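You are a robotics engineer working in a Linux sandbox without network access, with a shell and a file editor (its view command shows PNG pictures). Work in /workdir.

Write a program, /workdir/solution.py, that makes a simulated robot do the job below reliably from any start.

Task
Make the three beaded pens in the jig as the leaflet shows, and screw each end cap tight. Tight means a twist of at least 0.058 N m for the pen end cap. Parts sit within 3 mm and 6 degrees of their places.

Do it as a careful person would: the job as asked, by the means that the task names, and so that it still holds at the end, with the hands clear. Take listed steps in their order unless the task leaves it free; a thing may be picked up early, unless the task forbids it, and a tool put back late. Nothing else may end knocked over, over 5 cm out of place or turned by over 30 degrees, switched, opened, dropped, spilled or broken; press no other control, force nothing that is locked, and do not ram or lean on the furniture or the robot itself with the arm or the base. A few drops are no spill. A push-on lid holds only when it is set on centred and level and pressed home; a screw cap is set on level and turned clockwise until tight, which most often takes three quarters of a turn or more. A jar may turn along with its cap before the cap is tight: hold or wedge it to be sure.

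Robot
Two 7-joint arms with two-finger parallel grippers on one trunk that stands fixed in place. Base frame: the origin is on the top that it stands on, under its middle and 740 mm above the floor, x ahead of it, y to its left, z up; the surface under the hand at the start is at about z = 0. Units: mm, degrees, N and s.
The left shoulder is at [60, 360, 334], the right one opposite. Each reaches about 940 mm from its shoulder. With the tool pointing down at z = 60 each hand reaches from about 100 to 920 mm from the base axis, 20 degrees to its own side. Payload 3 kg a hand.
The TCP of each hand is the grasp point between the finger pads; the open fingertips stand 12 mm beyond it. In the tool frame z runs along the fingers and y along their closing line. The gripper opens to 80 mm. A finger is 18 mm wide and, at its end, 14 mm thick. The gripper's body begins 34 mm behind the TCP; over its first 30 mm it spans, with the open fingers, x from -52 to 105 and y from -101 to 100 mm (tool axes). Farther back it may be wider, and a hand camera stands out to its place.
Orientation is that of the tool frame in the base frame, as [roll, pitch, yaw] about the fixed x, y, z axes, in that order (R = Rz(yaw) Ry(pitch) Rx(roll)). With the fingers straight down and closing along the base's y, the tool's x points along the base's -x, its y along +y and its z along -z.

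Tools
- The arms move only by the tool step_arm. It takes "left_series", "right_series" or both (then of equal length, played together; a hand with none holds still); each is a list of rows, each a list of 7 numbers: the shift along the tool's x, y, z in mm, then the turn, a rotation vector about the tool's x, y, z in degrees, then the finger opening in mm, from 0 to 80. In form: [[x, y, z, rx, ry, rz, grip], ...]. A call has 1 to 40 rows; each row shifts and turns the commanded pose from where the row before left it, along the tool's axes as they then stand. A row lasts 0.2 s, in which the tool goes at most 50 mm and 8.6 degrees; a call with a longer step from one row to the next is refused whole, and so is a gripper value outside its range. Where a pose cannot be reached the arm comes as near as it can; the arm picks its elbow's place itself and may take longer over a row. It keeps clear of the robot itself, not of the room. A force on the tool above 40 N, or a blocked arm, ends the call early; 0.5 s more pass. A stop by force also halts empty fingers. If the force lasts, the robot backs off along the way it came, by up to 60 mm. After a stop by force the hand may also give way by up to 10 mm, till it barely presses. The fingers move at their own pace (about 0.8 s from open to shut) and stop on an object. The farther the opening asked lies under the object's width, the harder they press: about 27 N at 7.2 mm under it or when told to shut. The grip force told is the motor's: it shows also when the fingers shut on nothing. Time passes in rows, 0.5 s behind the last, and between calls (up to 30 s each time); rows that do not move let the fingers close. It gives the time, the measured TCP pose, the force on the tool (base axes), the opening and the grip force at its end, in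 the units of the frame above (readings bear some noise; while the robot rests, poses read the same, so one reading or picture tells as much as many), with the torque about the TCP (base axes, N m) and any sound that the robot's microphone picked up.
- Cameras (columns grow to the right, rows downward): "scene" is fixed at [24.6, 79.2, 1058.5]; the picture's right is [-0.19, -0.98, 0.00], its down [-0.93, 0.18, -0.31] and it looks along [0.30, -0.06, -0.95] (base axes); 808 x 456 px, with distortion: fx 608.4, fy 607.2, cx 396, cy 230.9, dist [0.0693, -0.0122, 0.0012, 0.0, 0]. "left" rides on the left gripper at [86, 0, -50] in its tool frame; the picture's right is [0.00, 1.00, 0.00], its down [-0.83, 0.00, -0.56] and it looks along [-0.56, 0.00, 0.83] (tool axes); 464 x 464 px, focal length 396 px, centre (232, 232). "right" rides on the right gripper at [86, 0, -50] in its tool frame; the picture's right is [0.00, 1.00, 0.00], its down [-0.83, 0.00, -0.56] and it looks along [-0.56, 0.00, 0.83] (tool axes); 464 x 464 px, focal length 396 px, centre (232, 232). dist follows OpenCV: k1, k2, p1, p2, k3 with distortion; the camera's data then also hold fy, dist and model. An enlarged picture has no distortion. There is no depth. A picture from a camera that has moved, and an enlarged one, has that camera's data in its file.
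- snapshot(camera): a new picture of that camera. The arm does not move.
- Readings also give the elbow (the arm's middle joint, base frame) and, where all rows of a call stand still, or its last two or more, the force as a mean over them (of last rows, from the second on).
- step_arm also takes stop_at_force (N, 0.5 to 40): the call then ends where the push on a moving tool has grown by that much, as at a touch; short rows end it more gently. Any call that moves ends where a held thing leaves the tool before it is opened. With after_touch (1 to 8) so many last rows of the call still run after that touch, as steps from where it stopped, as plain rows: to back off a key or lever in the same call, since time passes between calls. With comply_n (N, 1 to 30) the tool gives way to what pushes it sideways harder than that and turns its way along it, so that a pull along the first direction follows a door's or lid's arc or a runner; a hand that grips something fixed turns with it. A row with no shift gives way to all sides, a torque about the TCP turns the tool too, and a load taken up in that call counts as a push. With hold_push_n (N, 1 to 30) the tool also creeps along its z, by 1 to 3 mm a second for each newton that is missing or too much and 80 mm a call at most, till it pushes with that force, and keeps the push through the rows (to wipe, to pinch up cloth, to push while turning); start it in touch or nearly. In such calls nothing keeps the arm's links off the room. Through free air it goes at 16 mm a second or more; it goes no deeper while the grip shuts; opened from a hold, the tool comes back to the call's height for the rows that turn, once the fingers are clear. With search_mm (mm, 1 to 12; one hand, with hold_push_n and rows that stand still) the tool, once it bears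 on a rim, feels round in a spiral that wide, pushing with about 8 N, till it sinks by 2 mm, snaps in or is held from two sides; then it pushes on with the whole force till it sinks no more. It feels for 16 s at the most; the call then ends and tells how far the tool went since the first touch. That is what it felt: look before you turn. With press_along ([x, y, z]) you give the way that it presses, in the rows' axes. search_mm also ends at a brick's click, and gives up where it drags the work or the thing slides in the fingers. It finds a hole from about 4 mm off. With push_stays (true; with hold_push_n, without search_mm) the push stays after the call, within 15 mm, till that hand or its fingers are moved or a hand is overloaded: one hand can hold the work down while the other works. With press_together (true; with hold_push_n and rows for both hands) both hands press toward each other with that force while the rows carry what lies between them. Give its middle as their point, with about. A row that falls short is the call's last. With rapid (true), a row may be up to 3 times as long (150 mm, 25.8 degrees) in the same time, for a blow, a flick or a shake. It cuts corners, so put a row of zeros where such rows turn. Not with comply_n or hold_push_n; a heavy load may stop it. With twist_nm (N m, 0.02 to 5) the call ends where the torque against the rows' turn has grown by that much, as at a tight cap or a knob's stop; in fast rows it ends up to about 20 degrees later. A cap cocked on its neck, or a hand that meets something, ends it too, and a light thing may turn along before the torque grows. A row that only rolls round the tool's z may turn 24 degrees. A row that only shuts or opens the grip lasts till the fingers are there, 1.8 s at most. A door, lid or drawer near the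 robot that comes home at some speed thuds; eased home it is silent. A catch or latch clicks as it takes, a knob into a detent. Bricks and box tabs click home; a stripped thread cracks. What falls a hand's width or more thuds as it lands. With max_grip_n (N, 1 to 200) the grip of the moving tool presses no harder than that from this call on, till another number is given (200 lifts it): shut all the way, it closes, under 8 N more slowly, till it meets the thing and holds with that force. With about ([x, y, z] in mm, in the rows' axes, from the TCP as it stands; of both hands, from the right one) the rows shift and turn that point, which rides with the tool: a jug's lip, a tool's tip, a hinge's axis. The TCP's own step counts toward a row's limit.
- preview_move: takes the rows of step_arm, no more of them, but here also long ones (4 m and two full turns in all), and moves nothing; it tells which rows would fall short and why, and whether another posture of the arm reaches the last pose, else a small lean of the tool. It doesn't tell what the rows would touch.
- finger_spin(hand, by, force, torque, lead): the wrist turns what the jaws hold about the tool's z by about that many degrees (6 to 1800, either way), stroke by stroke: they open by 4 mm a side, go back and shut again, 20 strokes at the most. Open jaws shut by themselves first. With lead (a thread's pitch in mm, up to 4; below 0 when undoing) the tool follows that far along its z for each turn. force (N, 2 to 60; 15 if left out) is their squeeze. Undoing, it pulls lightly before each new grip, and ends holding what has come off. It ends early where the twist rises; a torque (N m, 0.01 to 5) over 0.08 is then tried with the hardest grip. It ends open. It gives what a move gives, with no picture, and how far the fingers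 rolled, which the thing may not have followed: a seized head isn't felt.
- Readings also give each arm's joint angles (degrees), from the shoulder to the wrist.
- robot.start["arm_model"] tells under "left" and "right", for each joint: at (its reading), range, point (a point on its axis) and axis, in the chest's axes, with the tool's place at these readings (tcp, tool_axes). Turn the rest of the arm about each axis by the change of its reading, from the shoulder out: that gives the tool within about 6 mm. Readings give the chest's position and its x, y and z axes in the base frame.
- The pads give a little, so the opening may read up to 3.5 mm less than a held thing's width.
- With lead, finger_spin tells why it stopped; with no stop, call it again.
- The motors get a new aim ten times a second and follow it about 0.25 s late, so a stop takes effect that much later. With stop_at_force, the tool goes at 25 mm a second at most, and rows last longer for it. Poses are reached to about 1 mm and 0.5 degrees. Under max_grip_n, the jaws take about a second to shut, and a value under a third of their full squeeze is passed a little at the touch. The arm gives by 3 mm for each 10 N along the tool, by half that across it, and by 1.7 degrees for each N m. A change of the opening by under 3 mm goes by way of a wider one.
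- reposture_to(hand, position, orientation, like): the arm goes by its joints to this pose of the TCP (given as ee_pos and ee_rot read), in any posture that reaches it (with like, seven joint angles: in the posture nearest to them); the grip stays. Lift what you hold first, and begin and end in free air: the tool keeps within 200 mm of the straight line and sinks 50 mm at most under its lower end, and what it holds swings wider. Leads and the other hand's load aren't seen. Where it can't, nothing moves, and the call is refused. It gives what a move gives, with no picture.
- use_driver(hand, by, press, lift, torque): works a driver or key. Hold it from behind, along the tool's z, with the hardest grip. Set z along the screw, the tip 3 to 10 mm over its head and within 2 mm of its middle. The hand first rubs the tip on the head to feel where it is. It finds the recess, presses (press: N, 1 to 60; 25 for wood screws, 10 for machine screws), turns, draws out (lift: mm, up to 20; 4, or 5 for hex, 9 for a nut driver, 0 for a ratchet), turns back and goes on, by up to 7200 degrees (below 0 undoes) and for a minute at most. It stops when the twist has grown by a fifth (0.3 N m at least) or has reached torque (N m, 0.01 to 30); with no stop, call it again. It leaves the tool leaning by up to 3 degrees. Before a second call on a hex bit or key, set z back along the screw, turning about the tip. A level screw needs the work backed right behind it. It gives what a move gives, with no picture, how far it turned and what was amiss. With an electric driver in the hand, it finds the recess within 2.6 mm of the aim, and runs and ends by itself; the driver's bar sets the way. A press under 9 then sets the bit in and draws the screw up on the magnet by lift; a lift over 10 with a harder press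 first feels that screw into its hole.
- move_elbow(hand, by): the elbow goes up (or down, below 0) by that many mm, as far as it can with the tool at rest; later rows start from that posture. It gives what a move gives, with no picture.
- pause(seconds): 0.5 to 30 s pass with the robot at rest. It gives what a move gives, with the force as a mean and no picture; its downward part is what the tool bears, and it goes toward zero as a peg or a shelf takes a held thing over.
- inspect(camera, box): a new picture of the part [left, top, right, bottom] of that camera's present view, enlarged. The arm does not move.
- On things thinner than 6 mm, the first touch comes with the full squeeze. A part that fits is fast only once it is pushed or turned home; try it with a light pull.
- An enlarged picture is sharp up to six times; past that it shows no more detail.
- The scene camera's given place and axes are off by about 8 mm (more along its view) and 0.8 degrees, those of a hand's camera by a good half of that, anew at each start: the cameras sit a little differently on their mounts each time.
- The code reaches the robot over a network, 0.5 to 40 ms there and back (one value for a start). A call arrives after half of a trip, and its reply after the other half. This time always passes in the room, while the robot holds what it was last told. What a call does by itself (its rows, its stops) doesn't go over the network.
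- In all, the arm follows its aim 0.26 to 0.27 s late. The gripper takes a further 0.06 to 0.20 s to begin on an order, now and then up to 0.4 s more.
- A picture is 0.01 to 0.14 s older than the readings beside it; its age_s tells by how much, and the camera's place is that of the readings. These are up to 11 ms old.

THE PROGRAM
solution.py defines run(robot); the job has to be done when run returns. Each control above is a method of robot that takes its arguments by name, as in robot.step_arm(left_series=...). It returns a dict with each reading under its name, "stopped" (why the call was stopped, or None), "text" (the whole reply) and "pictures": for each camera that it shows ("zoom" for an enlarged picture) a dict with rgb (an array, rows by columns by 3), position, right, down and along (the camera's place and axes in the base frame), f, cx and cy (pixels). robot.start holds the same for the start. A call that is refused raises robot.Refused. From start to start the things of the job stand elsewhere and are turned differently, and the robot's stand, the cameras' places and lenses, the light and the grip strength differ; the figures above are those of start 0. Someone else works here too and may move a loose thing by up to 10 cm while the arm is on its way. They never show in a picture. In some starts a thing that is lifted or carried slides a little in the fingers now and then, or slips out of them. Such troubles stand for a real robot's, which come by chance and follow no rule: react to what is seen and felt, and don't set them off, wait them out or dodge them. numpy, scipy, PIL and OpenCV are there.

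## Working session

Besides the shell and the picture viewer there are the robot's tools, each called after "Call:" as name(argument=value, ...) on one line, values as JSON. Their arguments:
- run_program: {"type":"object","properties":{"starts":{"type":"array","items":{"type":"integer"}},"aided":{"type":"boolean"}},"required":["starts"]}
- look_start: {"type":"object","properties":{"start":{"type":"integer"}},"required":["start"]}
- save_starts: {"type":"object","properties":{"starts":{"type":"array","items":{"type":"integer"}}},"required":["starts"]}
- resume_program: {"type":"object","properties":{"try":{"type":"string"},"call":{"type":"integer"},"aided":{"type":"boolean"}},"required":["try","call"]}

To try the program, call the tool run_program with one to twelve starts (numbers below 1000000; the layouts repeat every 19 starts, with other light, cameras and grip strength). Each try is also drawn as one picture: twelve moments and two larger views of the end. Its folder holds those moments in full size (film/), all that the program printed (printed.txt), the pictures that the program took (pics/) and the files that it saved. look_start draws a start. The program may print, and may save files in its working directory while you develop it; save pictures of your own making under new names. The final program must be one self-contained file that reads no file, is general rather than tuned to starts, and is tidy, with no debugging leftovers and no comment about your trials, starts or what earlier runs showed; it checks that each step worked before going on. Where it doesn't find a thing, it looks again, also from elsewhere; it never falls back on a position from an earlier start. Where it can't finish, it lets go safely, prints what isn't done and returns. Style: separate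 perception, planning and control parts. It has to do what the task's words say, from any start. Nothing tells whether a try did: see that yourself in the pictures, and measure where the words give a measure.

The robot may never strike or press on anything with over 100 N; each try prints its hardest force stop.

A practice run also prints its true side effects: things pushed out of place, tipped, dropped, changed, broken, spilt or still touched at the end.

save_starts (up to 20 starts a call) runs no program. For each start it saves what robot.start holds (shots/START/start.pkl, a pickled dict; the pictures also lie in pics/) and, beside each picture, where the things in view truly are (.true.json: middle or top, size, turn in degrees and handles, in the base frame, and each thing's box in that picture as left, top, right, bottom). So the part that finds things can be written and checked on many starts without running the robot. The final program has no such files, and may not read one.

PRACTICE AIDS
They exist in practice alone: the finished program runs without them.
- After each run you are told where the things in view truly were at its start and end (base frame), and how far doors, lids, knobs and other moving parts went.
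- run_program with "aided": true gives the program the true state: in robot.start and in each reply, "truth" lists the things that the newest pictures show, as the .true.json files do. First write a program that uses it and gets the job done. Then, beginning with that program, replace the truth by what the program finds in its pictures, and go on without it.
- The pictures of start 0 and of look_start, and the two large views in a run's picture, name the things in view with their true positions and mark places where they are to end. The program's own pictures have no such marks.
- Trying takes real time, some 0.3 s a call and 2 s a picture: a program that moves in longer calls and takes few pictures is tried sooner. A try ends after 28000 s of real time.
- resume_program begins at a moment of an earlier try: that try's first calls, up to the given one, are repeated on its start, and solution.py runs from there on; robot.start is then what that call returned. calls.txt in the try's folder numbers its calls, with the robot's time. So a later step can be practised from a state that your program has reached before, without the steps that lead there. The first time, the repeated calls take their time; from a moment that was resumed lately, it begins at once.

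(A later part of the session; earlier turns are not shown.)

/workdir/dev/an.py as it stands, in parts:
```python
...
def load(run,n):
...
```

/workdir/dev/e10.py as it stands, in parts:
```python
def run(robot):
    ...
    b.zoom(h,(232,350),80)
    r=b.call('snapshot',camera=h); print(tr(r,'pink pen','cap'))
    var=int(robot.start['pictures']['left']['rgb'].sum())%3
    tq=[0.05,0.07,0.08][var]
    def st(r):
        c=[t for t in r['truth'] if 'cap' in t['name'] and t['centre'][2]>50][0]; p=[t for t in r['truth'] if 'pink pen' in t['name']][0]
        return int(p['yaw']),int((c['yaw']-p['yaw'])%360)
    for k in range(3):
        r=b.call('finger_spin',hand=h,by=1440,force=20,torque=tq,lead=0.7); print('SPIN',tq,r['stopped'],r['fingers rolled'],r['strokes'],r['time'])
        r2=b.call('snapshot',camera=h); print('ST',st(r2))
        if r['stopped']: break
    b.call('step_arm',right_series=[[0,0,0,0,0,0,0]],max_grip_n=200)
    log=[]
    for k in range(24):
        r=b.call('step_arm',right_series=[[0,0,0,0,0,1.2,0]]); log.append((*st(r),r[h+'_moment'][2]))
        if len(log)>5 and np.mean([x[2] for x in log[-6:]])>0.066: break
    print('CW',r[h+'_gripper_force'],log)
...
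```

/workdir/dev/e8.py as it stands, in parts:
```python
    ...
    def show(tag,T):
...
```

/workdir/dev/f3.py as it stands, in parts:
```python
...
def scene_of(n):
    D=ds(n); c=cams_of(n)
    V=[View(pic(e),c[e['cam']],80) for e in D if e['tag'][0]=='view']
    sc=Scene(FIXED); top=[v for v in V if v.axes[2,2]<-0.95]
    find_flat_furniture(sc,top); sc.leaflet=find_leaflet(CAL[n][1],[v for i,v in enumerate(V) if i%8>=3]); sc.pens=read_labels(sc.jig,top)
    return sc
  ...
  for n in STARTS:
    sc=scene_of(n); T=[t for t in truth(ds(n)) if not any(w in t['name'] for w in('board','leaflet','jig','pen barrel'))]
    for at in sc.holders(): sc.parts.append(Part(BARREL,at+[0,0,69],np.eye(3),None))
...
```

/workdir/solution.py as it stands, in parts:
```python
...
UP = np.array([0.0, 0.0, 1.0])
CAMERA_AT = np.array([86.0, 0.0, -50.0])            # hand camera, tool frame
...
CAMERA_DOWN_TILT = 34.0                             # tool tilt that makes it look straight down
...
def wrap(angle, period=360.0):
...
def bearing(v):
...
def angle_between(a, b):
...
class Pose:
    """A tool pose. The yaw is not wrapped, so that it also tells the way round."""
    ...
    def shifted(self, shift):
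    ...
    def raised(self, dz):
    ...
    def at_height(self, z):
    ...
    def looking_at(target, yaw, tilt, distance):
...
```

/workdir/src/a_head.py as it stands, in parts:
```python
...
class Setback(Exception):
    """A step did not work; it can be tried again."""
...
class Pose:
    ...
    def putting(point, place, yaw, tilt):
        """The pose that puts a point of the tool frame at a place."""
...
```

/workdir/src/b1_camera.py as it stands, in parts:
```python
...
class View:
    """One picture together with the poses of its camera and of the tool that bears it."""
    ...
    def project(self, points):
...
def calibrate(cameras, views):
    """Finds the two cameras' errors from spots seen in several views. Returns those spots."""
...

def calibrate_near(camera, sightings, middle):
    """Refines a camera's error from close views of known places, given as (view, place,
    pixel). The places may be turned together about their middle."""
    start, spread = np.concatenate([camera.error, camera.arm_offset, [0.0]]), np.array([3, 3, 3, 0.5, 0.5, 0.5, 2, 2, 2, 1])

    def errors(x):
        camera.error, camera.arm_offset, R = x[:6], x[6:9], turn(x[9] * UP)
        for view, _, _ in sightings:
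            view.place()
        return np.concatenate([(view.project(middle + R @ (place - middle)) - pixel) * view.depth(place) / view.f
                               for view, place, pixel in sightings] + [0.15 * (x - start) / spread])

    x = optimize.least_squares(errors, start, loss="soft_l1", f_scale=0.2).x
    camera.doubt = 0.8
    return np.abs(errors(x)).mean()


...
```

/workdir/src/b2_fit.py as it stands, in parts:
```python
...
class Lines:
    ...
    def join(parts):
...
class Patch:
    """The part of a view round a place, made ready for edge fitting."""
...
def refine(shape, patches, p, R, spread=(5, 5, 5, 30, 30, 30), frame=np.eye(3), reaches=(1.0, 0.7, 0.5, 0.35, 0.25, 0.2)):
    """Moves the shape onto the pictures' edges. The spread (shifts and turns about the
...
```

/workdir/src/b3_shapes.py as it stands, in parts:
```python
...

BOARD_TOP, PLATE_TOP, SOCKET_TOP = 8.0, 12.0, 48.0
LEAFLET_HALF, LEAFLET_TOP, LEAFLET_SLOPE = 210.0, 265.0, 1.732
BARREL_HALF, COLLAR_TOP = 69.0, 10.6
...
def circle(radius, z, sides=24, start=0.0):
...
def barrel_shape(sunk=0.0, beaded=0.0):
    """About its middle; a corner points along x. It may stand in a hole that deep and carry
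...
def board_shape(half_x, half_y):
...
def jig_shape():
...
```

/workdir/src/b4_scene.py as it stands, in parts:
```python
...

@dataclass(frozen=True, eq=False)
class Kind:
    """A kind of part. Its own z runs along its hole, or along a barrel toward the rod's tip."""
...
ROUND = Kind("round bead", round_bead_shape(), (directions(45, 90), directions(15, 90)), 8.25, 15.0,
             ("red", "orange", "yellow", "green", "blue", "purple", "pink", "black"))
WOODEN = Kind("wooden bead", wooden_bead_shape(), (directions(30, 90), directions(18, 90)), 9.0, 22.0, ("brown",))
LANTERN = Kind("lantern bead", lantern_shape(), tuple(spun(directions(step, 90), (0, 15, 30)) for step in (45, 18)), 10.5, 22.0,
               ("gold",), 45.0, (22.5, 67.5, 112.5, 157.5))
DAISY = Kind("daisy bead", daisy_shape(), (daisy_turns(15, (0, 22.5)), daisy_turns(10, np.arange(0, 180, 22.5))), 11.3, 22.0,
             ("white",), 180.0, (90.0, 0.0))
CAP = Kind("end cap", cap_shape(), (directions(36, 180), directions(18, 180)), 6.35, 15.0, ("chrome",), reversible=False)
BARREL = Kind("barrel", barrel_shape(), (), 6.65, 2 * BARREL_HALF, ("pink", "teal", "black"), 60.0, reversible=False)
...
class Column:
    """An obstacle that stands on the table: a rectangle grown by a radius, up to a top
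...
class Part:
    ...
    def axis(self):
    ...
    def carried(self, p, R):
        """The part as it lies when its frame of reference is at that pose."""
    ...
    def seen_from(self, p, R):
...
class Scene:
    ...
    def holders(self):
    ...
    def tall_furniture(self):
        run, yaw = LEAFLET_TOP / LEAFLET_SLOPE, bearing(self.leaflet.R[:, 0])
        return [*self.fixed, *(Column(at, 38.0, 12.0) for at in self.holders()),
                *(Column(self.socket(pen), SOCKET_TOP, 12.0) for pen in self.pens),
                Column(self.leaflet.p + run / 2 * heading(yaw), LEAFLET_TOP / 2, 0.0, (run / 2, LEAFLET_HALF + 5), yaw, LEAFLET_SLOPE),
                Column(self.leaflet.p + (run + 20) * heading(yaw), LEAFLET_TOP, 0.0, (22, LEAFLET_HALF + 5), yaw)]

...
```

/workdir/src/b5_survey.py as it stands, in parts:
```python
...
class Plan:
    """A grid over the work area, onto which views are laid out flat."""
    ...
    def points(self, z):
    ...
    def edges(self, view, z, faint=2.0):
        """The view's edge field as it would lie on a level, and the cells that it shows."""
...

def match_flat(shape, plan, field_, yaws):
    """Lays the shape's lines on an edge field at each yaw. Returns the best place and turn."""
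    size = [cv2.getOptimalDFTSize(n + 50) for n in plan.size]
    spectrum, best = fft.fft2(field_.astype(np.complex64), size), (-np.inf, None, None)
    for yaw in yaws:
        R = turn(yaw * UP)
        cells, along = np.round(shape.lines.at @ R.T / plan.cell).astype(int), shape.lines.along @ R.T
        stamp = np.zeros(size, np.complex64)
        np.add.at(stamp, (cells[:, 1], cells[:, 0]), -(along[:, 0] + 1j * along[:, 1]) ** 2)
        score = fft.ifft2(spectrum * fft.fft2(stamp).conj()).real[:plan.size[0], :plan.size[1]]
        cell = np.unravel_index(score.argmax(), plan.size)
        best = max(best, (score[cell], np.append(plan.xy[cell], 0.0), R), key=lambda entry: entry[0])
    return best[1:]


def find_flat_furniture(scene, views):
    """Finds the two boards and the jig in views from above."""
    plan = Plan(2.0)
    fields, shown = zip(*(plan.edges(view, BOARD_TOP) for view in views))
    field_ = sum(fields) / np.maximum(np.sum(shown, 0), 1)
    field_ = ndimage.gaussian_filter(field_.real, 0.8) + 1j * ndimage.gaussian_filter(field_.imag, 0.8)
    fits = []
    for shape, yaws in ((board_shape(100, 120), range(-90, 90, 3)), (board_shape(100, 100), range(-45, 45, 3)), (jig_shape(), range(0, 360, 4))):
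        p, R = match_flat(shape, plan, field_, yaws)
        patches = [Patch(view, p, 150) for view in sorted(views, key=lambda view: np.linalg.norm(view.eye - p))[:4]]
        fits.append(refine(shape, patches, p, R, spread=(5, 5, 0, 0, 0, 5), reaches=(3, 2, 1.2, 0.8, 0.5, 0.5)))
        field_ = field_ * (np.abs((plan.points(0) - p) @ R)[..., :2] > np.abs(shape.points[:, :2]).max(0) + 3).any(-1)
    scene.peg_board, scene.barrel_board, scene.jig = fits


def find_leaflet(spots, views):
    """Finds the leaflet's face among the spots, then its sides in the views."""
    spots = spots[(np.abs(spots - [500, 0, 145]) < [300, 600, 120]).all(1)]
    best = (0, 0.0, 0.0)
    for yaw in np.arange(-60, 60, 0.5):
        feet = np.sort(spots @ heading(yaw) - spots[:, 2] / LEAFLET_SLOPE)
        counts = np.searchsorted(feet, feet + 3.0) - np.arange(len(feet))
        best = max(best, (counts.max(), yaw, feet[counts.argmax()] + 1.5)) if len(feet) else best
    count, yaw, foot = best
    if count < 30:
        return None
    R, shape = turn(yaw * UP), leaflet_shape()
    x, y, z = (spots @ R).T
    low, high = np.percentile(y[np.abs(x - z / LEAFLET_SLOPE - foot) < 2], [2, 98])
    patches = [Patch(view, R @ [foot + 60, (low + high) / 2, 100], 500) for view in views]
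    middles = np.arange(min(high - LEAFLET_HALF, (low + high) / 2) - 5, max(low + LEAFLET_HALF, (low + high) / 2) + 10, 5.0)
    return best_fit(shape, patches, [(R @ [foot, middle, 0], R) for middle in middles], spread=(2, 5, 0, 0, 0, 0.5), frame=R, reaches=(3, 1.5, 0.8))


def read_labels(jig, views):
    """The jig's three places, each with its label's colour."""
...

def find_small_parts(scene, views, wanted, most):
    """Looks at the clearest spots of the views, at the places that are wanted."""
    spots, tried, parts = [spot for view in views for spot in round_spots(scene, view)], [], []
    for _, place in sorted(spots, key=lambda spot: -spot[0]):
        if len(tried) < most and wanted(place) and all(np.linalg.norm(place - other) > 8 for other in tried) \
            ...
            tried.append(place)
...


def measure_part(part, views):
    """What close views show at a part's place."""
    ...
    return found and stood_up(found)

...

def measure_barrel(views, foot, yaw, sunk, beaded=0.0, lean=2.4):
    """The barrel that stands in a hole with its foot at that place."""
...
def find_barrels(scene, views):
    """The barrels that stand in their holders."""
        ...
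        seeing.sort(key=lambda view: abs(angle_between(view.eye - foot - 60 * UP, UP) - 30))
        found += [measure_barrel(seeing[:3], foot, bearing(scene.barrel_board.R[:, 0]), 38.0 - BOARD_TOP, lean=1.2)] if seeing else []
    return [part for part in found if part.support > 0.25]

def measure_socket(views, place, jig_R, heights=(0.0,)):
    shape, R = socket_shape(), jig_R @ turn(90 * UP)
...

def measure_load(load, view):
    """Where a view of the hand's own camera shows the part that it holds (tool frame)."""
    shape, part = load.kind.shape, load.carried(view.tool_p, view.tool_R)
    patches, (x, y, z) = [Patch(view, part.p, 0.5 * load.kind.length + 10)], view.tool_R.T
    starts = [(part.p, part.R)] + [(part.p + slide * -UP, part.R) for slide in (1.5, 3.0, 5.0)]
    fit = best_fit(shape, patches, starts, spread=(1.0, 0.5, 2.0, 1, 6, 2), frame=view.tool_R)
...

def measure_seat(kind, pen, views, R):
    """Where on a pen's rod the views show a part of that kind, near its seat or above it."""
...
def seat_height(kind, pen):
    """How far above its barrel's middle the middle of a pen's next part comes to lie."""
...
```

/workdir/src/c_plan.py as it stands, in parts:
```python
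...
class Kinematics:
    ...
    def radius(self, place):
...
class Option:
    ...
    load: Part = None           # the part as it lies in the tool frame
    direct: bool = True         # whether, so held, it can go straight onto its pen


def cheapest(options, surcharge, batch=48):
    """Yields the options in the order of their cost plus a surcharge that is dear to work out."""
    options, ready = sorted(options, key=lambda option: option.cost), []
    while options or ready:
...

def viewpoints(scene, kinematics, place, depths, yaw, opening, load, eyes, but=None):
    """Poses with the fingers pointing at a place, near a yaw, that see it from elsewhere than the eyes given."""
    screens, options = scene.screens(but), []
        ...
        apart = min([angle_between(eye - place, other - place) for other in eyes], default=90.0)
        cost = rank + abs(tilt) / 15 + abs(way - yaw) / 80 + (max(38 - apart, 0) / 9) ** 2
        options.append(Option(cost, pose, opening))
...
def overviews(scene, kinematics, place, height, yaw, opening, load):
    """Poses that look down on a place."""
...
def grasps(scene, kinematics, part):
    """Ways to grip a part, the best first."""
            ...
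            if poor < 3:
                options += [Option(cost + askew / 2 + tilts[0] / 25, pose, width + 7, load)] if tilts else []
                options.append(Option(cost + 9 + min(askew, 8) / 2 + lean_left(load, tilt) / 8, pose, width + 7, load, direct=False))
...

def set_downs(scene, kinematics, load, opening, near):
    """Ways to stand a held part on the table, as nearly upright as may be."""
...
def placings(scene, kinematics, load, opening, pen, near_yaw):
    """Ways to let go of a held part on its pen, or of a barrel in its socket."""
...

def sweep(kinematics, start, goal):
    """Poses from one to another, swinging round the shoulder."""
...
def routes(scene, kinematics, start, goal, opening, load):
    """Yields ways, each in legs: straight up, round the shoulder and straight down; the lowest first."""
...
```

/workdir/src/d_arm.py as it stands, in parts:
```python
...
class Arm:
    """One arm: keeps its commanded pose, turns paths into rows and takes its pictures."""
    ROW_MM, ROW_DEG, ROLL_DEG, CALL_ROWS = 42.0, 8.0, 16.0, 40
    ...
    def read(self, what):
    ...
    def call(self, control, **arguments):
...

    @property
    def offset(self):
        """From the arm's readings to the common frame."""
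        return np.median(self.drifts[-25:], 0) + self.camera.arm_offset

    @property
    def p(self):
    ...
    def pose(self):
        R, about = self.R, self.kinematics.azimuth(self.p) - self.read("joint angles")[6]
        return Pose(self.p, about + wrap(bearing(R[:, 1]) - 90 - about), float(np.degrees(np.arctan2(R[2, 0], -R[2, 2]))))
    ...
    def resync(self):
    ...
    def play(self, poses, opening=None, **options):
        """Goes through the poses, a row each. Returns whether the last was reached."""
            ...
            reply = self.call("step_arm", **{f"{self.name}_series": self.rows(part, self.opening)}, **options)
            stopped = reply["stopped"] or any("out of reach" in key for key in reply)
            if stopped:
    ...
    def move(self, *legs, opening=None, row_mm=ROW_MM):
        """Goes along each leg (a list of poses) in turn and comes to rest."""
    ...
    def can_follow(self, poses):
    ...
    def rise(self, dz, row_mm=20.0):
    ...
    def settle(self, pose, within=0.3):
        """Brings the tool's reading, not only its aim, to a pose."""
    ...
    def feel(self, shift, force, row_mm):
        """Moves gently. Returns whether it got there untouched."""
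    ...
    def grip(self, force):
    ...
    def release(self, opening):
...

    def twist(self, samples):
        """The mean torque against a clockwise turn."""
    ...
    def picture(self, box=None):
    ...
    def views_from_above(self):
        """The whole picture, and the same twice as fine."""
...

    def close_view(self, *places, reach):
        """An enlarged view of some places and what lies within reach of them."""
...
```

```bash
cd /workdir && cat > src/e_cell.py <<'E'


class Cell:
    """Both arms and what is known of the scene: takes the arms about and has them look."""
    SURVEY = (((260, 500, 0), 55, 34, 400), ((450, 420, 0), -10, 34, 400), ((230, 250, 0), -20, 34, 400),     # place, yaw, tilt
              ((430, 170, 0), 30, 34, 400), ((480, 60, 40), -70, 0, 400), ((250, 30, 0), -70, 34, 400),       # and distance,
              ((480, 0, 40), 0, -15, 380), ((480, 40, 40), 45, 5, 400))                                       # for the left arm
    CLOSE_UPS = ((330, 0, -60), (150, 25, 20), (50, 0, 100), (150, -20, 160), (50, 0, -20), (260, 0, 120))    # depth, tilt, yaw

    def __init__(self, robot):
        readings = dict(robot.start)
        self.arms = [Arm(robot, name, readings) for name in ("left", "right")]
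        feet = [Column(arm.kinematics.shoulder, 400.0, 72.0, (0, 23)) for arm in self.arms]
        self.scene, self.blanks = Scene(feet + [Column(np.array([4.0, 0.0]), 400.0, 50.0)]), []

    def go(self, arm, goal, opening):
        """Takes an arm to a pose by a free way. Returns whether there was one."""
        for legs in routes(self.scene, arm.kinematics, arm.aim, goal, max(opening, arm.width), arm.load):
            if arm.can_follow(sum(legs, [])):
                arm.move(*legs, opening=opening)
                return True
        return False

    def park(self, arm):
        rest = Pose(np.array([250.0, 600.0 * arm.side, 450.0]), 50.0 * arm.side)
        if np.linalg.norm(arm.p - rest.p) > 20:
            if not self.go(arm, rest, arm.opening):
                arm.move([arm.aim.at_height(max(arm.p[2], 330.0))])
            arm.straighten(rest)

    def travel(self, arm, goal, opening=None):
        self.park(next(other for other in self.arms if other is not arm))
        return self.go(arm, goal, arm.opening if opening is None else opening)

    def visit(self, arm, options):
        """Goes to the first of the options that it can get to."""
        return any(self.travel(arm, option.pose) for option in islice(options, 5))

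    def arms_for(self, place):
        return sorted(self.arms, key=lambda arm: abs(arm.kinematics.radius(place) - 490))

    def look(self, arm, place, depths, count, extent=(0.0,), reach=26.0, views=(), but=None):
        """Close views of a place from several sides. They take in the given heights above it."""
        views = list(views)
        for _ in range(count):
            options = viewpoints(self.scene, arm.kinematics, place, depths, arm.aim.yaw, arm.width, arm.load, [view.eye for view in views], but)
            if self.visit(arm, options):
                views.append(arm.close_view(*(place + np.outer(extent, UP)), reach=reach))
        return views

    def look_down(self, arm, places):
        return [arm.views_from_above()[1] for place in places
                if self.visit(arm, overviews(self.scene, arm.kinematics, place, 400.0, arm.aim.yaw, arm.width, arm.load))]

    def sweep_table(self, shift):
        """Views of the whole table: all of them, and those from straight above once more, finer."""
        views, fine = [], []
        for arm in self.arms:
            arm.move([arm.aim.at_height(max(arm.p[2], 400.0))])
        for arm in self.arms:
            self.park(arm)
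        for arm in self.arms:
            for place, yaw, tilt, distance in self.SURVEY:
                pose = Pose.looking_at(np.add(place, shift) * [1, arm.side, 1], yaw * arm.side, tilt, distance)
                if self.travel(arm, pose):
                    whole, *finer = arm.views_from_above() if tilt == CAMERA_DOWN_TILT else [arm.view()]
                    views.append(whole)
                    fine += finer
        return views, fine

    def survey(self):
        """Calibrates the cameras and finds the furniture and the parts."""
        scene, views, fine = self.scene, [], []
        for shift in ((0, 0, 0), (30, -40, 0), (-25, 35, 0)):
            views, fine = (old + new for old, new in zip((views, fine), self.sweep_table(shift)))
            spots = calibrate([arm.camera for arm in self.arms], views)
            for view in fine:
                view.place()
            find_flat_furniture(scene, [view for view in views if view.axes[2, 2] < -0.95])
            scene.leaflet = find_leaflet(spots, [view for view in views if abs(view.eye[1]) < 300])
            if scene.leaflet and min(fit.support for fit in (scene.peg_board, scene.barrel_board, scene.jig)) > 0.35:
                scene.pens = read_labels(scene.jig, fine)
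                scene.parts = find_barrels(scene, fine)
                scene.parts += find_small_parts(scene, fine, lambda place: True, 28)
                return
        raise Setback("the jig, the boards and the leaflet were not all found")

    def calibrate_near(self, arm):
        """Refines an arm's camera on the jig's sockets, seen from all round."""
        scene, sightings = self.scene, []
        sockets = [scene.socket(pen) for pen in scene.pens]
        for depth, tilt, yaw in self.CLOSE_UPS:
            yaw += arm.kinematics.azimuth(sockets[1])
            if self.visit(arm, viewpoints(scene, arm.kinematics, sockets[1], (depth, depth + 60), yaw, arm.width, None, [], lean=tilt)):
                for place in filter(arm.faces, sockets):
                    view = arm.close_view(place - 10 * UP, reach=32.0)
                    fit = measure_socket([view], place, scene.jig.R)
                    sightings += [(view, place, view.project(fit.p))] if fit.support > 0.35 else []
        if len(sightings) < 8 or calibrate_near(arm.camera, sightings, sockets[1]) > 0.6:
            raise Setback("the jig is not where it was seen")

    def refind_jig(self, arm):
        """Looks for a jig that has been moved; the pens in it have gone along."""
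        scene, old = self.scene, self.scene.jig
        views = self.look_down(arm, old.p + np.array([[0, 60, 0], [0, -60, 0]]))
        if views:
            new = find_flat(jig_shape(), range(0, 360, 4), views)
            if new.support > 0.3:
                scene.jig = new
                for pen in scene.pens:
                    pen.barrel = pen.barrel and pen.barrel.seen_from(old.p, old.R).carried(new.p, new.R)

    def rescan(self, views, most):
        """Adds what these views show beside what is known."""
        scene = self.scene
        known = [part.p for part in scene.parts] + self.blanks

        def wanted(place):
            return all(np.linalg.norm((place - other)[:2]) > 9 for other in known)

        scene.parts += [part for part in find_barrels(scene, views) if wanted(part.p)]
        scene.parts += [part for part in find_small_parts(scene, views, wanted, most) if wanted(part.p)]

    def searches(self):
        """Looks further each time that it is asked: where a part was lost, then all over the table."""
        if self.lost_at is not None:
            arm = self.arms_for(self.lost_at)[0]
            self.rescan(self.look_down(arm, self.lost_at * [1, 1, 0] + np.array([[0, 50, 0], [0, -50, 0]])), 8)
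            yield
        for shift in ((0, 0, 0), (35, -45, 0), (-35, 45, 0)):
            fine = self.sweep_table(shift)[1]
            self.scene.parts = [part for part in self.scene.parts if part.kind is BARREL]
            self.rescan(fine, 40)
            yield
            self.blanks = []

    def examine(self, arm, part):
        """Looks closely at a part and notes what is really there."""
        scene = self.scene
        if part.kind is BARREL:
            views = self.look(arm, part.tip, (45, 90), 2, (0, -75), 14.0)
            foot = min(scene.holders(), key=lambda foot: np.linalg.norm(foot - part.p))
            seen = views and measure_barrel(views, foot, bearing(part.R[:, 0]), HOLDER_TOP - BOARD_TOP)
            seen = seen if seen and seen.support > 0.25 else None
        else:
            views = self.look(arm, part.p, (110, 180, 260), 2, but=part)
            seen = views and measure_part(part, views)
            if not seen or seen.lean > 0 or seen.support < 0.55:
                views = self.look(arm, part.p, (110, 180, 260), 1, views=views, but=part)
                seen = views and measure_part(seen or part, views)
        scene.parts = [other for other in scene.parts if other is not part
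                       and not (seen and np.linalg.norm((other.p - seen.p)[:2]) < 9)] + ([seen] if seen else [])
        if not seen:
            self.blanks.append(part.p)
            self.lost_at = part.p if part.sure else self.lost_at
        return seen

    def find(self, kind, colour):
        """A loose part of that kind and colour, looked at closely, and the arm that is at it."""
        searches = self.searches()
        for _ in range(16):
            candidates = self.scene.candidates(kind, colour)
            if not candidates and next(searches, True):
                break
            for part in candidates[:1]:
                arm = self.handiest(part)
                seen = self.examine(arm, part)
                if seen in self.scene.candidates(kind, colour):
                    return arm, seen
        return None, None

    def handiest(self, part):
        def effort(arm):
            best = next(grasps(self.scene, arm.kinematics, part), None)
            return (best.cost if best else 50.0) + abs(arm.kinematics.radius(part.p) - 490) / 150

        return min(self.arms, key=effort)

    def measure_pen(self, arm, pen):
        """Looks at where a pen's rod stands."""
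        for _ in range(2):
            foot = self.scene.socket(pen) * [1, 1, 0] + PLATE_TOP * UP
            views = self.look(arm, foot + 2 * BARREL_HALF * UP, (45, 90), 2, (0, -90), 12.0)
            yaw = bearing((pen.barrel.R @ [1, 0, 0]) if pen.barrel else self.scene.jig.R[:, 1])
            barrel = views and measure_barrel(views, foot, yaw, SOCKET_TOP - PLATE_TOP, pen.beaded)
            if barrel and barrel.support > 0.25:
                pen.barrel = barrel
                return views
            self.refind_jig(arm)
        raise Setback(f"the {pen.colour} barrel is not seen in its socket")

    def measure_mouth(self, arm, pen):
        """Looks at where a pen's socket is."""
        for _ in range(2):
            socket = self.scene.socket(pen)
            views = self.look(arm, socket, (190, 260), 2, (-10,), 32.0)
            fit = views and measure_socket(views, socket, self.scene.jig.R)
            if fit and fit.support > 0.35:
                return fit.p
            self.refind_jig(arm)
        raise Setback(f"the {pen.colour} socket is not seen")
E
cat > src/f_job.py <<'E'


# ======================================================================================
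# The job
# ======================================================================================

LEAFLET_STEPS = (       # what each step adds to the pink, the teal and the black pen
    ((BARREL, "pink"), (BARREL, "teal"), (BARREL, "black")),
    ((ROUND, "green"), (ROUND, "orange"), (ROUND, "red")),
    ((DAISY, "white"), (WOODEN, "brown"), (LANTERN, "gold")),
    ((ROUND, "pink"), (ROUND, "blue"), (ROUND, "purple")),
    ((CAP, "chrome"), (CAP, "chrome"), (CAP, "chrome")))
GRIP_N, TOUCH_N = 22.0, 3.0
PROOF_NM = 0.072        # the twist that each cap is brought to: what is asked, and a margin for the reading's noise


class Assembly:
    """Takes the parts to their pens, one by one, and checks each step."""

    def __init__(self, cell):
        self.cell, self.scene = cell, cell.scene

    def fit(self, pen, kind, colour):
        """Puts a pen's next part on. Returns whether that worked."""
        for _ in range(8):
            try:
                arm, part = self.cell.find(kind, colour)
                if not part:
                    return False
                if not self.pick(arm, part, pen).direct:
                    self.set_down(arm)
                    continue
                self.mount(arm, pen)
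                return True
            except Setback as setback:
                print(f"{colour} {kind.name}: {setback}")
                self.recover()
        return False

    def recover(self):
        """Leaves both hands empty and clear."""
        for arm in self.cell.arms:
            try:
                if arm.load:
                    arm.rise(max(0.0, 200.0 - arm.p[2]))
                    self.set_down(arm)
            except Setback:
                pass
            if arm.opening == 0:
                self.cell.lost_at = arm.p
                arm.release(max(arm.width, arm.gripped_width) + 7)
            arm.play([arm.aim.raised(min(dz, max(0.0, 200.0 - arm.p[2]))) for dz in range(10, 200, 20)])

    def good_grasps(self, arm, part, pen):
        """The grasps that lead on to the pen, and those that bring the part to a better place."""
        leads_on = {}
        for option in islice(grasps(self.scene, arm.kinematics, part), 150):
            key = tuple(np.round(np.abs(option.load.axis) * 8)) + (round(abs(option.load.R[1, 0])),)
            if option.direct and key not in leads_on:
                leads_on[key] = any(placings(self.scene, arm.kinematics, option.load, option.opening, pen, option.pose.yaw))
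            if not option.direct or leads_on[key]:
                yield option

    def pick(self, arm, part, pen):
        clear = 45.0 if part.kind is BARREL else 25.0
        grasp = next((option for option in islice(self.good_grasps(arm, part, pen), 5)
                      if self.cell.travel(arm, option.pose.raised(clear), option.opening)), None)
        if not grasp:
            raise Setback("no way to grip it was found")
        arm.settle(grasp.pose.raised(clear))
        now = measure_again(part, arm.close_view(*part.ends, reach=16.0))
        if now.support < 0.25:
            raise Setback("it is no longer where it was seen")
        pose = grasp.pose.shifted((now.tip - part.tip if part.kind is BARREL else now.p - part.p) * [1, 1, 0])
        arm.settle(pose.raised(clear))
        if not arm.feel(-clear * UP, 5.0, 4.0) and arm.p[2] > pose.p[2] + 2.5:
            raise Setback("the fingers met something")
        arm.grip(GRIP_N)
        self.scene.parts.remove(part)
        if not -3.5 < arm.width - grasp.width < 2.5 or arm.width < 1.0:
            raise Setback("the fingers did not get it")
        arm.load = replace(grasp.load, p=grasp.load.p + (pose.p - arm.p) @ arm.R * [1, 0, 1])
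        arm.rise(clear + 5, 8.0)
        self.check_load(arm)
        return grasp

    @staticmethod
    def check_load(arm):
        """Looks at how the part lies in the fingers. Returns how far its ends have moved."""
        before = arm.load
        arm.load = measure_load(before, arm.close_view(*before.carried(arm.p, arm.R).ends, reach=16.0))
        return np.linalg.norm(arm.load.ends - before.ends, axis=1).max()

    def set_down(self, arm):
        opening = arm.width + 7
        spot = next((option for option in islice(set_downs(self.scene, arm.kinematics, arm.load, opening, arm.p), 5)
                     if self.cell.travel(arm, option.pose.raised(20))), None)
        if not spot:
            raise Setback("no place to set it down was found")
        arm.feel(-20.5 * UP, TOUCH_N, 2.0)
        self.scene.parts.append(replace(arm.load.carried(arm.p, arm.R), support=0.6))
        arm.release(opening)
        arm.rise(40)

    def mount(self, arm, pen):
        """Puts the held part on its rod, or a barrel in its socket, and lets go."""
        kind, opening = arm.load.kind, arm.width + 7
        for _ in range(3):
            if kind is BARREL:
                mouth, way = self.cell.measure_mouth(arm, pen), UP
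            else:
                self.cell.measure_pen(arm, pen)
                mouth, way = pen.barrel.tip, pen.barrel.axis
            self.check_load(arm)
            goal = self.hover(arm, pen, mouth, opening)
            if self.enter(arm, goal, mouth, way):
                break
        else:
            raise Setback("it would not go on")
        if kind is CAP:
            arm.roll_about(arm.load.p, -100.0)
        placed = arm.load.carried(arm.p, arm.R)
        arm.release(opening)
        arm.rise(max(PLATE_TOP + 2 * BARREL_HALF + 45 - arm.p[2], 20.0), 12.0)
        self.check_seat(arm, pen, placed)

    def hover(self, arm, pen, mouth, opening):
        """Brings the held part a little above the mouth. Returns the pose at which to let go."""
        for _ in range(3):
            goal = next((option.pose for option in islice(placings(self.scene, arm.kinematics, arm.load, opening, pen, arm.aim.yaw), 5)
                         if self.cell.travel(arm, entering(arm.load, option.pose, mouth).raised(12))), None)
            if not goal:
                break
            if self.check_load(arm) < 1.5:
                return goal
        raise Setback("as it is held, it cannot be put on")

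    def enter(self, arm, goal, mouth, way):
        """Feels the part in, trying round about if it meets the rim. Returns whether it went home."""
        kind, start = arm.load.kind, entering(arm.load, goal, mouth)
        travel = (start.p[2] - goal.p[2]) / way[2]
        for aside in [np.zeros(3), *circle(2.2 if kind is BARREL else 1.2, 0.0, 6)[:-1]]:
            arm.move([start.shifted(aside).raised(3)], row_mm=4.0)
            arm.settle(start.shifted(aside).raised(3), 0.2)
            if arm.feel(-min(10.0, travel + 6) * way, TOUCH_N, 1.0):
                arm.feel(-(max(travel - 7, 0) + (3 if kind in (BARREL, CAP) else 0)) * way, TOUCH_N + 1, 3.0)
            if arm.p[2] < goal.p[2] + (2.2 if kind is CAP else 4.0):
                return True
            arm.move([arm.aim.at_height(start.p[2] + 3)], row_mm=4.0)
        return False

    def check_seat(self, arm, pen, placed):
        kind = placed.kind
        if kind is BARREL:
            self.cell.measure_pen(arm, pen)
        else:
            seat = pen.barrel.p + seat_height(kind, pen) * pen.barrel.axis
            views = []
            for _ in range(2):
                views = self.cell.look(arm, seat, (75, 110, 150), 1, (3,), 26.0, views)
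                fit = views and measure_seat(kind, pen, views, placed.R)
                if fit and fit.support > 0.4 and abs(fit.p[2] - seat[2]) < 3:
                    break
            else:
                self.cell.lost_at = seat
                raise Setback("it is not seen on its pen")
        pen.stack.append(kind)

    def hold_cap(self, arm, pen, yaw):
        """Brings the open fingers round a pen's cap, on its axis."""
        self.cell.measure_pen(arm, pen)
        place = pen.barrel.p + (BARREL_HALF + 4.5) * pen.barrel.axis
        pose = Pose(place, arm.kinematics.azimuth(place) + yaw)
        if not self.cell.travel(arm, pose.raised(30), 22.0):
            raise Setback("the cap cannot be reached")
        arm.settle(pose.raised(30))
        arm.feel(-30 * UP, 5.0, 4.0)
        arm.settle(pose)

    def tighten(self, pen):
        """Screws a pen's cap down and proves the twist. Returns whether it is tight."""
        arm = min(self.cell.arms, key=lambda arm: np.linalg.norm(arm.p - pen.barrel.p))
        self.hold_cap(arm, pen, 170.0)
        for _ in range(4):
            if arm.spin(1440, 20.0, 0.08, 0.7):
                break
        arm.rise(40)
        self.hold_cap(arm, pen, 70.0)
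        zero = arm.twist(30)
        arm.grip(200.0)
        turned, recent, twist = 0.0, [], 0.0
        while twist < PROOF_NM and turned < 60:
            arm.roll_about(np.zeros(3), -1.0)
            turned += 1.0
            recent.append(arm.twist(2) - zero)
            if np.mean(recent[-4:]) > PROOF_NM - 0.012:
                twist = arm.twist(24) - zero
        arm.roll_about(np.zeros(3), 17.0)
        arm.release(22.0)
        arm.rise(40)
        return twist >= PROOF_NM


def run(robot):
    cell = Cell(robot)
    assembly, undone = Assembly(cell), []
    try:
        cell.survey()
        for arm in cell.arms[::-1]:
            cell.calibrate_near(arm)
        pens = sorted(cell.scene.pens, key=lambda pen: BARREL.colours.index(pen.colour))
        for count, step in enumerate(LEAFLET_STEPS):
            for pen, (kind, colour) in zip(pens, step):
                if len(pen.stack) < count or not assembly.fit(pen, kind, colour):
                    undone.append(f"the {colour} {kind.name} is not on the {pen.colour} pen")
                elif kind is CAP and not assembly.tighten(pen):
                    undone.append(f"the {pen.colour} pen's cap is not proved tight")
    except Setback as setback:
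        undone.append(f"the pens are not finished, as {setback}")
        assembly.recover()
    for arm in cell.arms:
        cell.park(arm)
    print("Not done: " + "; ".join(undone) if undone else "The three pens are made and their caps are tight.")
E
python3 - <<'E'
import re
def sub(f,a,b,n=1):
    s=open(f).read(); assert a in s,(f,a); open(f,'w').write(s.replace(a,b) if n==0 else s.replace(a,b,n))
f='/workdir/src/b3_shapes.py'
sub(f,"BOARD_TOP, PLATE_TOP, SOCKET_TOP = 8.0, 12.0, 48.0","BOARD_TOP, HOLDER_TOP, PLATE_TOP, SOCKET_TOP = 8.0, 38.0, 12.0, 48.0")
f='/workdir/src/b4_scene.py'
sub(f,"Column(at, 38.0, 12.0)","Column(at, HOLDER_TOP, 12.0)")
sub(f,'''    @property
    def sure(self):''','''    @property
    def ends(self):
        return np.array([2 * self.p - self.tip, self.tip])

    @property
    def sure(self):''')
f='/workdir/src/b5_survey.py'
sub(f,"38.0 - BOARD_TOP","HOLDER_TOP - BOARD_TOP")
s=open(f).read()
a=s.index('def find_flat_furniture'); b=s.index('def find_leaflet')
s=s[:a]+'''def find_flat(shapes, views):
    """Finds flat things, each given with the yaws that it may have, in views from above."""
    plan = Plan(2.0)
    fields, shown = zip(*(plan.edges(view, BOARD_TOP) for view in views))
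    field_ = sum(fields) / np.maximum(np.sum(shown, 0), 1)
    field_ = ndimage.gaussian_filter(field_.real, 0.8) + 1j * ndimage.gaussian_filter(field_.imag, 0.8)
    fits = []
    for shape, yaws in shapes:
        p, R = match_flat(shape, plan, field_, yaws)
        patches = [Patch(view, p, 150) for view in sorted(views, key=lambda view: np.linalg.norm(view.eye - p))[:4]]
        fits.append(refine(shape, patches, p, R, spread=(5, 5, 0, 0, 0, 5), reaches=(3, 2, 1.2, 0.8, 0.5, 0.5)))
        field_ = field_ * (np.abs((plan.points(0) - p) @ R)[..., :2] > np.abs(shape.points[:, :2]).max(0) + 3).any(-1)
    return fits


'''+s[b:]
s=s.replace('''def match_flat(''','''PEG_BOARD, BARREL_BOARD = (board_shape(100, 120), range(-90, 90, 3)), (board_shape(100, 100), range(-45, 45, 3))
JIG = (jig_shape(), range(0, 360, 4))


def match_flat(''')
s=s.replace('''def measure_load(''','''def measure_again(part, view):
    """Where one more view shows a part that may have shifted a little on the table."""
    shape = barrel_shape(HOLDER_TOP - BOARD_TOP) if part.kind is BARREL else part.kind.shape
    fit = refine(shape, [Patch(view, part.p, 0.5 * part.kind.length + 10)], part.p, part.R, spread=(0.7, 0.7, 0.1, 0.3, 0.3, 1))
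    return replace(part, p=fit.p, R=fit.R, support=fit.support)


def measure_load(''')
s=s.replace("    patches, (x, y, z) = [Patch(view, part.p, 0.5 * load.kind.length + 10)], view.tool_R.T\n","    patches = [Patch(view, part.p, 0.5 * load.kind.length + 10)]\n")
open(f,'w').write(s)
f='/workdir/src/e_cell.py'
sub(f,"find_flat_furniture(scene, [view for view in views if view.axes[2, 2] < -0.95])","scene.peg_board, scene.barrel_board, scene.jig = find_flat((PEG_BOARD, BARREL_BOARD, JIG), [view for view in views if view.axes[2, 2] < -0.95])")
sub(f,"new = find_flat(jig_shape(), range(0, 360, 4), views)","new, = find_flat([JIG], views)")
sub(f,"self.scene, self.blanks = Scene(feet + [Column(np.array([4.0, 0.0]), 400.0, 50.0)]), []","self.scene = Scene(feet + [Column(np.array([4.0, 0.0]), 400.0, 50.0)])\n        self.blanks, self.lost_at = [], None        # where a close look showed nothing, and where a part went missing")
f='/workdir/src/c_plan.py'
sub(f,"eyes, but=None):\n    \"\"\"Poses with the fingers pointing at a place, near a yaw, that","eyes, but=None, lean=0):\n    \"\"\"Poses with the fingers pointing at a place, near a yaw and a lean, that")
sub(f,"cost = rank + abs(tilt) / 15 + abs(way - yaw) / 80","cost = rank + abs(tilt - lean) / 15 + abs(way - yaw) / 80")
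sub(f,'''    direct: bool = True         # whether, so held, it can go straight onto its pen
''','''    direct: bool = True         # whether, so held, it can go straight onto its pen

    @property
    def width(self):
        return self.opening - FINGER_PLAY
''')
sub(f,"width + 7","width + FINGER_PLAY",0)
sub(f,"@dataclass\nclass Option:","FINGER_PLAY = 7.0       # how much wider than a part the fingers are opened\n\n\n@dataclass\nclass Option:")
sub(f,"def sweep(",'''def entering(load, pose, mouth):
    """The pose, turned like the one given, that puts a held part's lower end at a mouth."""
    return Pose.putting(min(load.ends, key=lambda end: pose.R[2] @ end), mouth, pose.yaw, pose.tilt)


def sweep(''')
f='/workdir/src/f_job.py'
sub(f,"width + 7","width + FINGER_PLAY",0); sub(f,"gripped_width) + 7","gripped_width) + FINGER_PLAY",0)
f='/workdir/src/d_arm.py'
sub(f,"    def twist(self",'''    def roll_about(self, point, angle):
        """Turns about the upright through a point of the tool frame; below 0 is clockwise."""
        aim, count = self.aim, int(np.ceil(abs(angle) / 7))
        self.play([Pose.putting(point, aim.p + aim.R @ point, aim.yaw + angle * (i + 1) / count, aim.tilt) for i in range(count)])

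    def spin(self, angle, force, torque, lead):
        """Screws down what lies between the fingers. Returns whether the twist rose."""
        reply = self.call("finger_spin", hand=self.name, by=angle, force=force, torque=torque, lead=lead)
        self.resync()
        self.opening = self.width
        return "twist" in (reply["stopped"] or "")

    def straighten(self, pose):
        """Takes a pose in free air with the elbow upright."""
        azimuth, angles = self.kinematics.azimuth(pose.p), self.read("joint angles")
        if abs(angles[2]) > 20 or np.linalg.norm(self.p - pose.p) > 20:
            self.call("reposture_to", hand=self.name, position=pose.p.tolist(), orientation=[180.0, 0.0, wrap(pose.yaw + 180.0)],
                      like=[azimuth, -45.0, 0.0, 140.0, 0.0, 80.0, azimuth - pose.yaw])
            self.resync()

    def twist(self''')
sub(f,"    def close_view(self",'''    def faces(self, place):
        """Whether a place lies well within the camera's picture."""
        local = (place - self.p - self.R @ CAMERA_AT) @ self.R @ CAMERA_AXES
        return np.abs(local[:2]).max() < 0.5 * local[2]

    def close_view(self''')
E
cat > build.py <<'E'
"""python3 build.py [dev]  -> solution.py"""
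import glob,sys
s=''.join(open(f).read() for f in sorted(glob.glob('/workdir/src/*.py')))
for extra in sys.argv[1:]: s+='\n\n'+open(f'/workdir/dev/{extra}.py').read()
compile(s,'solution.py','exec'); open('/workdir/solution.py','w').write(s); print(len(s.splitlines()),'lines')
E
cat > dev/hook.py <<'E'
# ---- development logging
import time as _time, pickle as _pickle, traceback as _tb, functools as _ft, copy as _copy
np.set_printoptions(precision=1, suppress=True, linewidth=220)
_D = dict(truth=[], t=0.0, pics=0, log=open('log.txt', 'w', buffering=1), rec=[], t0=_time.time(), calls=0, all={})
def _say(*a): print('%4d %5.0f' % (_D['calls'], _D['t']), *a, file=_D['log'])
def _near(p, word=''):
    T = [t for t in _D['truth'] if word in t['name'] and not any(w in t['name'] for w in ('board', 'leaflet', 'jig'))]
    if not T: return ''
    t = min(T, key=lambda t: np.linalg.norm(np.array(t['centre']) - p))
    return f"<{t['name'].replace('round ','').replace('pen ','')} err {p - t['centre']} yaw {t['yaw']:.0f} tilt {t['tilt']}>"
def _ps(q): return 'None' if not q else f"{getattr(getattr(q,'kind',None),'name','')} {q.p} lean {angle_between(q.R[:,2],UP):.1f} yaw {bearing(q.R[:,0]):.1f} sup {q.support:.2f}"
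_call = Arm.call
def _call2(self, control, **k):
    r = _call(self, control, **k); _D['calls'] += 1; _D['t'] = r.get('time', _D['t'])
    if r.get('truth') is not None and r.get('pictures'): _D['truth'] = r['truth']
    if r.get('truth'): _D['last'] = r['truth']
    if r.get('pictures'):
        for q in r['pictures'].values(): _D['pics'] += 1; q['index'] = _D['pics']
    odd = {a: b for a, b in r.items() if 'out of reach' in a or a == 'heard'}
    if r.get('stopped') or odd: _say('  STOP', self.name, control, (r.get('stopped') or '')[:70], odd, self.p, 'F', self.read('force'))
    if control == 'finger_spin': _say('  spin', r['fingers rolled'], r['strokes'], self.p)
    return r
Arm.call = _call2
_vinit = View.__init__
def _vinit2(self, picture, camera, opening):
    _vinit(self, picture, camera, opening); self.index = picture.get('index'); self.truth = _D['truth']
View.__init__ = _vinit2
def _plain(x):
    if isinstance(x, View): return dict(view=x.index, size=x.rgb.shape[0], f=x.f, centre=x.centre, nominal=x.nominal, opening=x.opening, cam=_copy.deepcopy(vars(x.camera)), truth=x.truth)
    if isinstance(x, Part): return dict(part=x.kind.name, p=x.p, R=x.R, hsv=x.hsv, support=x.support)
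    if isinstance(x, Fit): return dict(fit=1, p=x.p, R=x.R, support=x.support)
    if isinstance(x, Kind): return dict(kind=x.name)
    if isinstance(x, Camera): return dict(camera=_copy.deepcopy(vars(x)))
    if isinstance(x, Pen): return dict(pen=x.colour, index=x.index, stack=_plain(x.stack), barrel=_plain(x.barrel))
    if isinstance(x, Scene): return dict(scene={k: _plain(v) for k, v in vars(x).items() if k != 'fixed'})
    if isinstance(x, (list, tuple)): return [_plain(y) for y in x]
    return None if callable(x) else x
def _record(name, show):
    f = globals()[name]
    def g(*a, **k):
        args = _plain(a); t = _time.process_time(); r = f(*a, **k)
        _D['rec'].append((name, args, k, _plain(r)))
        _say(f'  #{len(_D["rec"]) - 1} {name} {_time.process_time() - t:.1f}s', show(r, *a)); return r
    globals()[name] = g
_record('measure_part', lambda r, part, views: f"{len(views)}v {_ps(r)} " + (f"hsv {r.hsv.round(2).tolist()} " + _near(r.p) if r else _near(part.p)))
_record('measure_barrel', lambda r, views, *a: f"{len(views)}v {_ps(r)} tip {r.tip} " + _near(r.p, 'pen barrel'))
_record('measure_socket', lambda r, views, place, *a: f"{len(views)}v {_ps(r)} moved {r.p - place}")
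_record('measure_again', lambda r, part, view: f"sup {r.support:.2f} moved {r.p - part.p} tip {r.tip - part.tip} " + _near(r.p))
_record('measure_load', lambda r, load, view: f"sup {r.support:.2f} at {r.p} axis {np.round(100 * r.axis).astype(int)} moved {r.p - load.p} " + _near(r.carried(view.tool_p, view.tool_R).p))
_record('measure_seat', lambda r, kind, pen, views, R: f"{len(views)}v {_ps(r)} " + _near(r.p))
_record('calibrate_near', lambda r, cam, S, m: f"{len(S)} res {r:.2f} err {cam.error.round(2).tolist()} off {cam.arm_offset.round(2).tolist()}")
_record('find_small_parts', lambda r, *a: ' '.join(f"{q.kind.name[:3]}{q.support:.2f}({q.p[0]:.0f},{q.p[1]:.0f})" for q in r))
def _trace(cls, name, before=None, after=None):
    f = getattr(cls, name)
    def g(self, *a, **k):
        if before: _say(name, before(self, *a, **k))
        r = f(self, *a, **k)
        if after: _say(' ' + name, '->', after(r, self, *a, **k))
        return r
    setattr(cls, name, g)
def _po(q): return f"{q.p} yaw {q.yaw:.0f} tilt {q.tilt:.0f}"
_trace(Assembly, 'fit', lambda s, pen, kind, colour: f"======== {colour} {kind.name} -> {pen.colour}  real {_time.time() - _D['t0']:.0f} cpu {_time.process_time():.0f}")
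_trace(Assembly, 'pick', None, lambda r, s, arm, *a: f"{arm.name} {_po(r.pose)} cost {r.cost:.1f} direct {r.direct} width {arm.width} of {r.width:.1f} F {arm.read('gripper_force')} q {np.round(arm.read('joint angles')).astype(int)}")
_trace(Assembly, 'enter', lambda s, arm, goal, mouth, way: f"goal {_po(goal)} mouth {mouth}", lambda r, s, arm, goal, *a: f"{r} {arm.p - goal.p} F {arm.read('force')}")
_trace(Assembly, 'recover', lambda s: 'SETBACK ' + _tb.format_exc().strip().splitlines()[-1])
_trace(Assembly, 'set_down', None, lambda r, s, arm: _po(arm.pose))
_trace(Assembly, 'tighten', lambda s, pen: pen.colour, lambda r, *a: r)
_trace(Cell, 'survey', None, lambda r, s: f"jig {_ps(s.scene.jig)} leaflet {_ps(s.scene.leaflet)} " + str([a.camera.error.round(2).tolist() + a.camera.arm_offset.round(2).tolist() for a in s.arms]))
_trace(Cell, 'refind_jig', lambda s, arm: 'JIG', lambda r, s, arm: _ps(s.scene.jig))
_trace(Cell, 'sweep_table', lambda s, shift: shift)
_go = Cell.go
def _go2(self, arm, goal, opening):
    r = _go(self, arm, goal, opening)
    if not r: _say('  NOWAY', arm.name, _po(arm.aim), '->', _po(goal), np.round(arm.read('joint angles')).astype(int))
    return r
Cell.go = _go2
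_tw = Arm.twist
def _tw2(self, n):
    r = _tw(self, n)
    if n > 5: _say(f'  twist {r:.3f} yaw {self.aim.yaw:.1f}', ' '.join(f"{t['name'][-9:]} {t['yaw']:.0f}" for t in _D.get('last', []) if np.linalg.norm((t['centre'] - self.p)[:2]) < 9))
    return r
Arm.twist = _tw2
_run = run
def run(robot):
    try: _run(robot)
    except Exception: _say(_tb.format_exc()); print(_tb.format_exc()[-600:])
    _say('END real %.0f cpu %.0f' % (_time.time() - _D['t0'], _time.process_time()))
    _pickle.dump(_D['rec'], open('rec.pkl', 'wb')); print(' ' * 2500)
E
python3 build.py hook; sed -i 's/find_flat_furniture(sc,top)/sc.peg_board,sc.barrel_board,sc.jig=find_flat((PEG_BOARD,BARREL_BOARD,JIG),top)/' dev/f3.py; python3 -m pyflakes solution.py 2>&1 | head
```

```text
2050 lines
python3.13: No module named pyflakes
```

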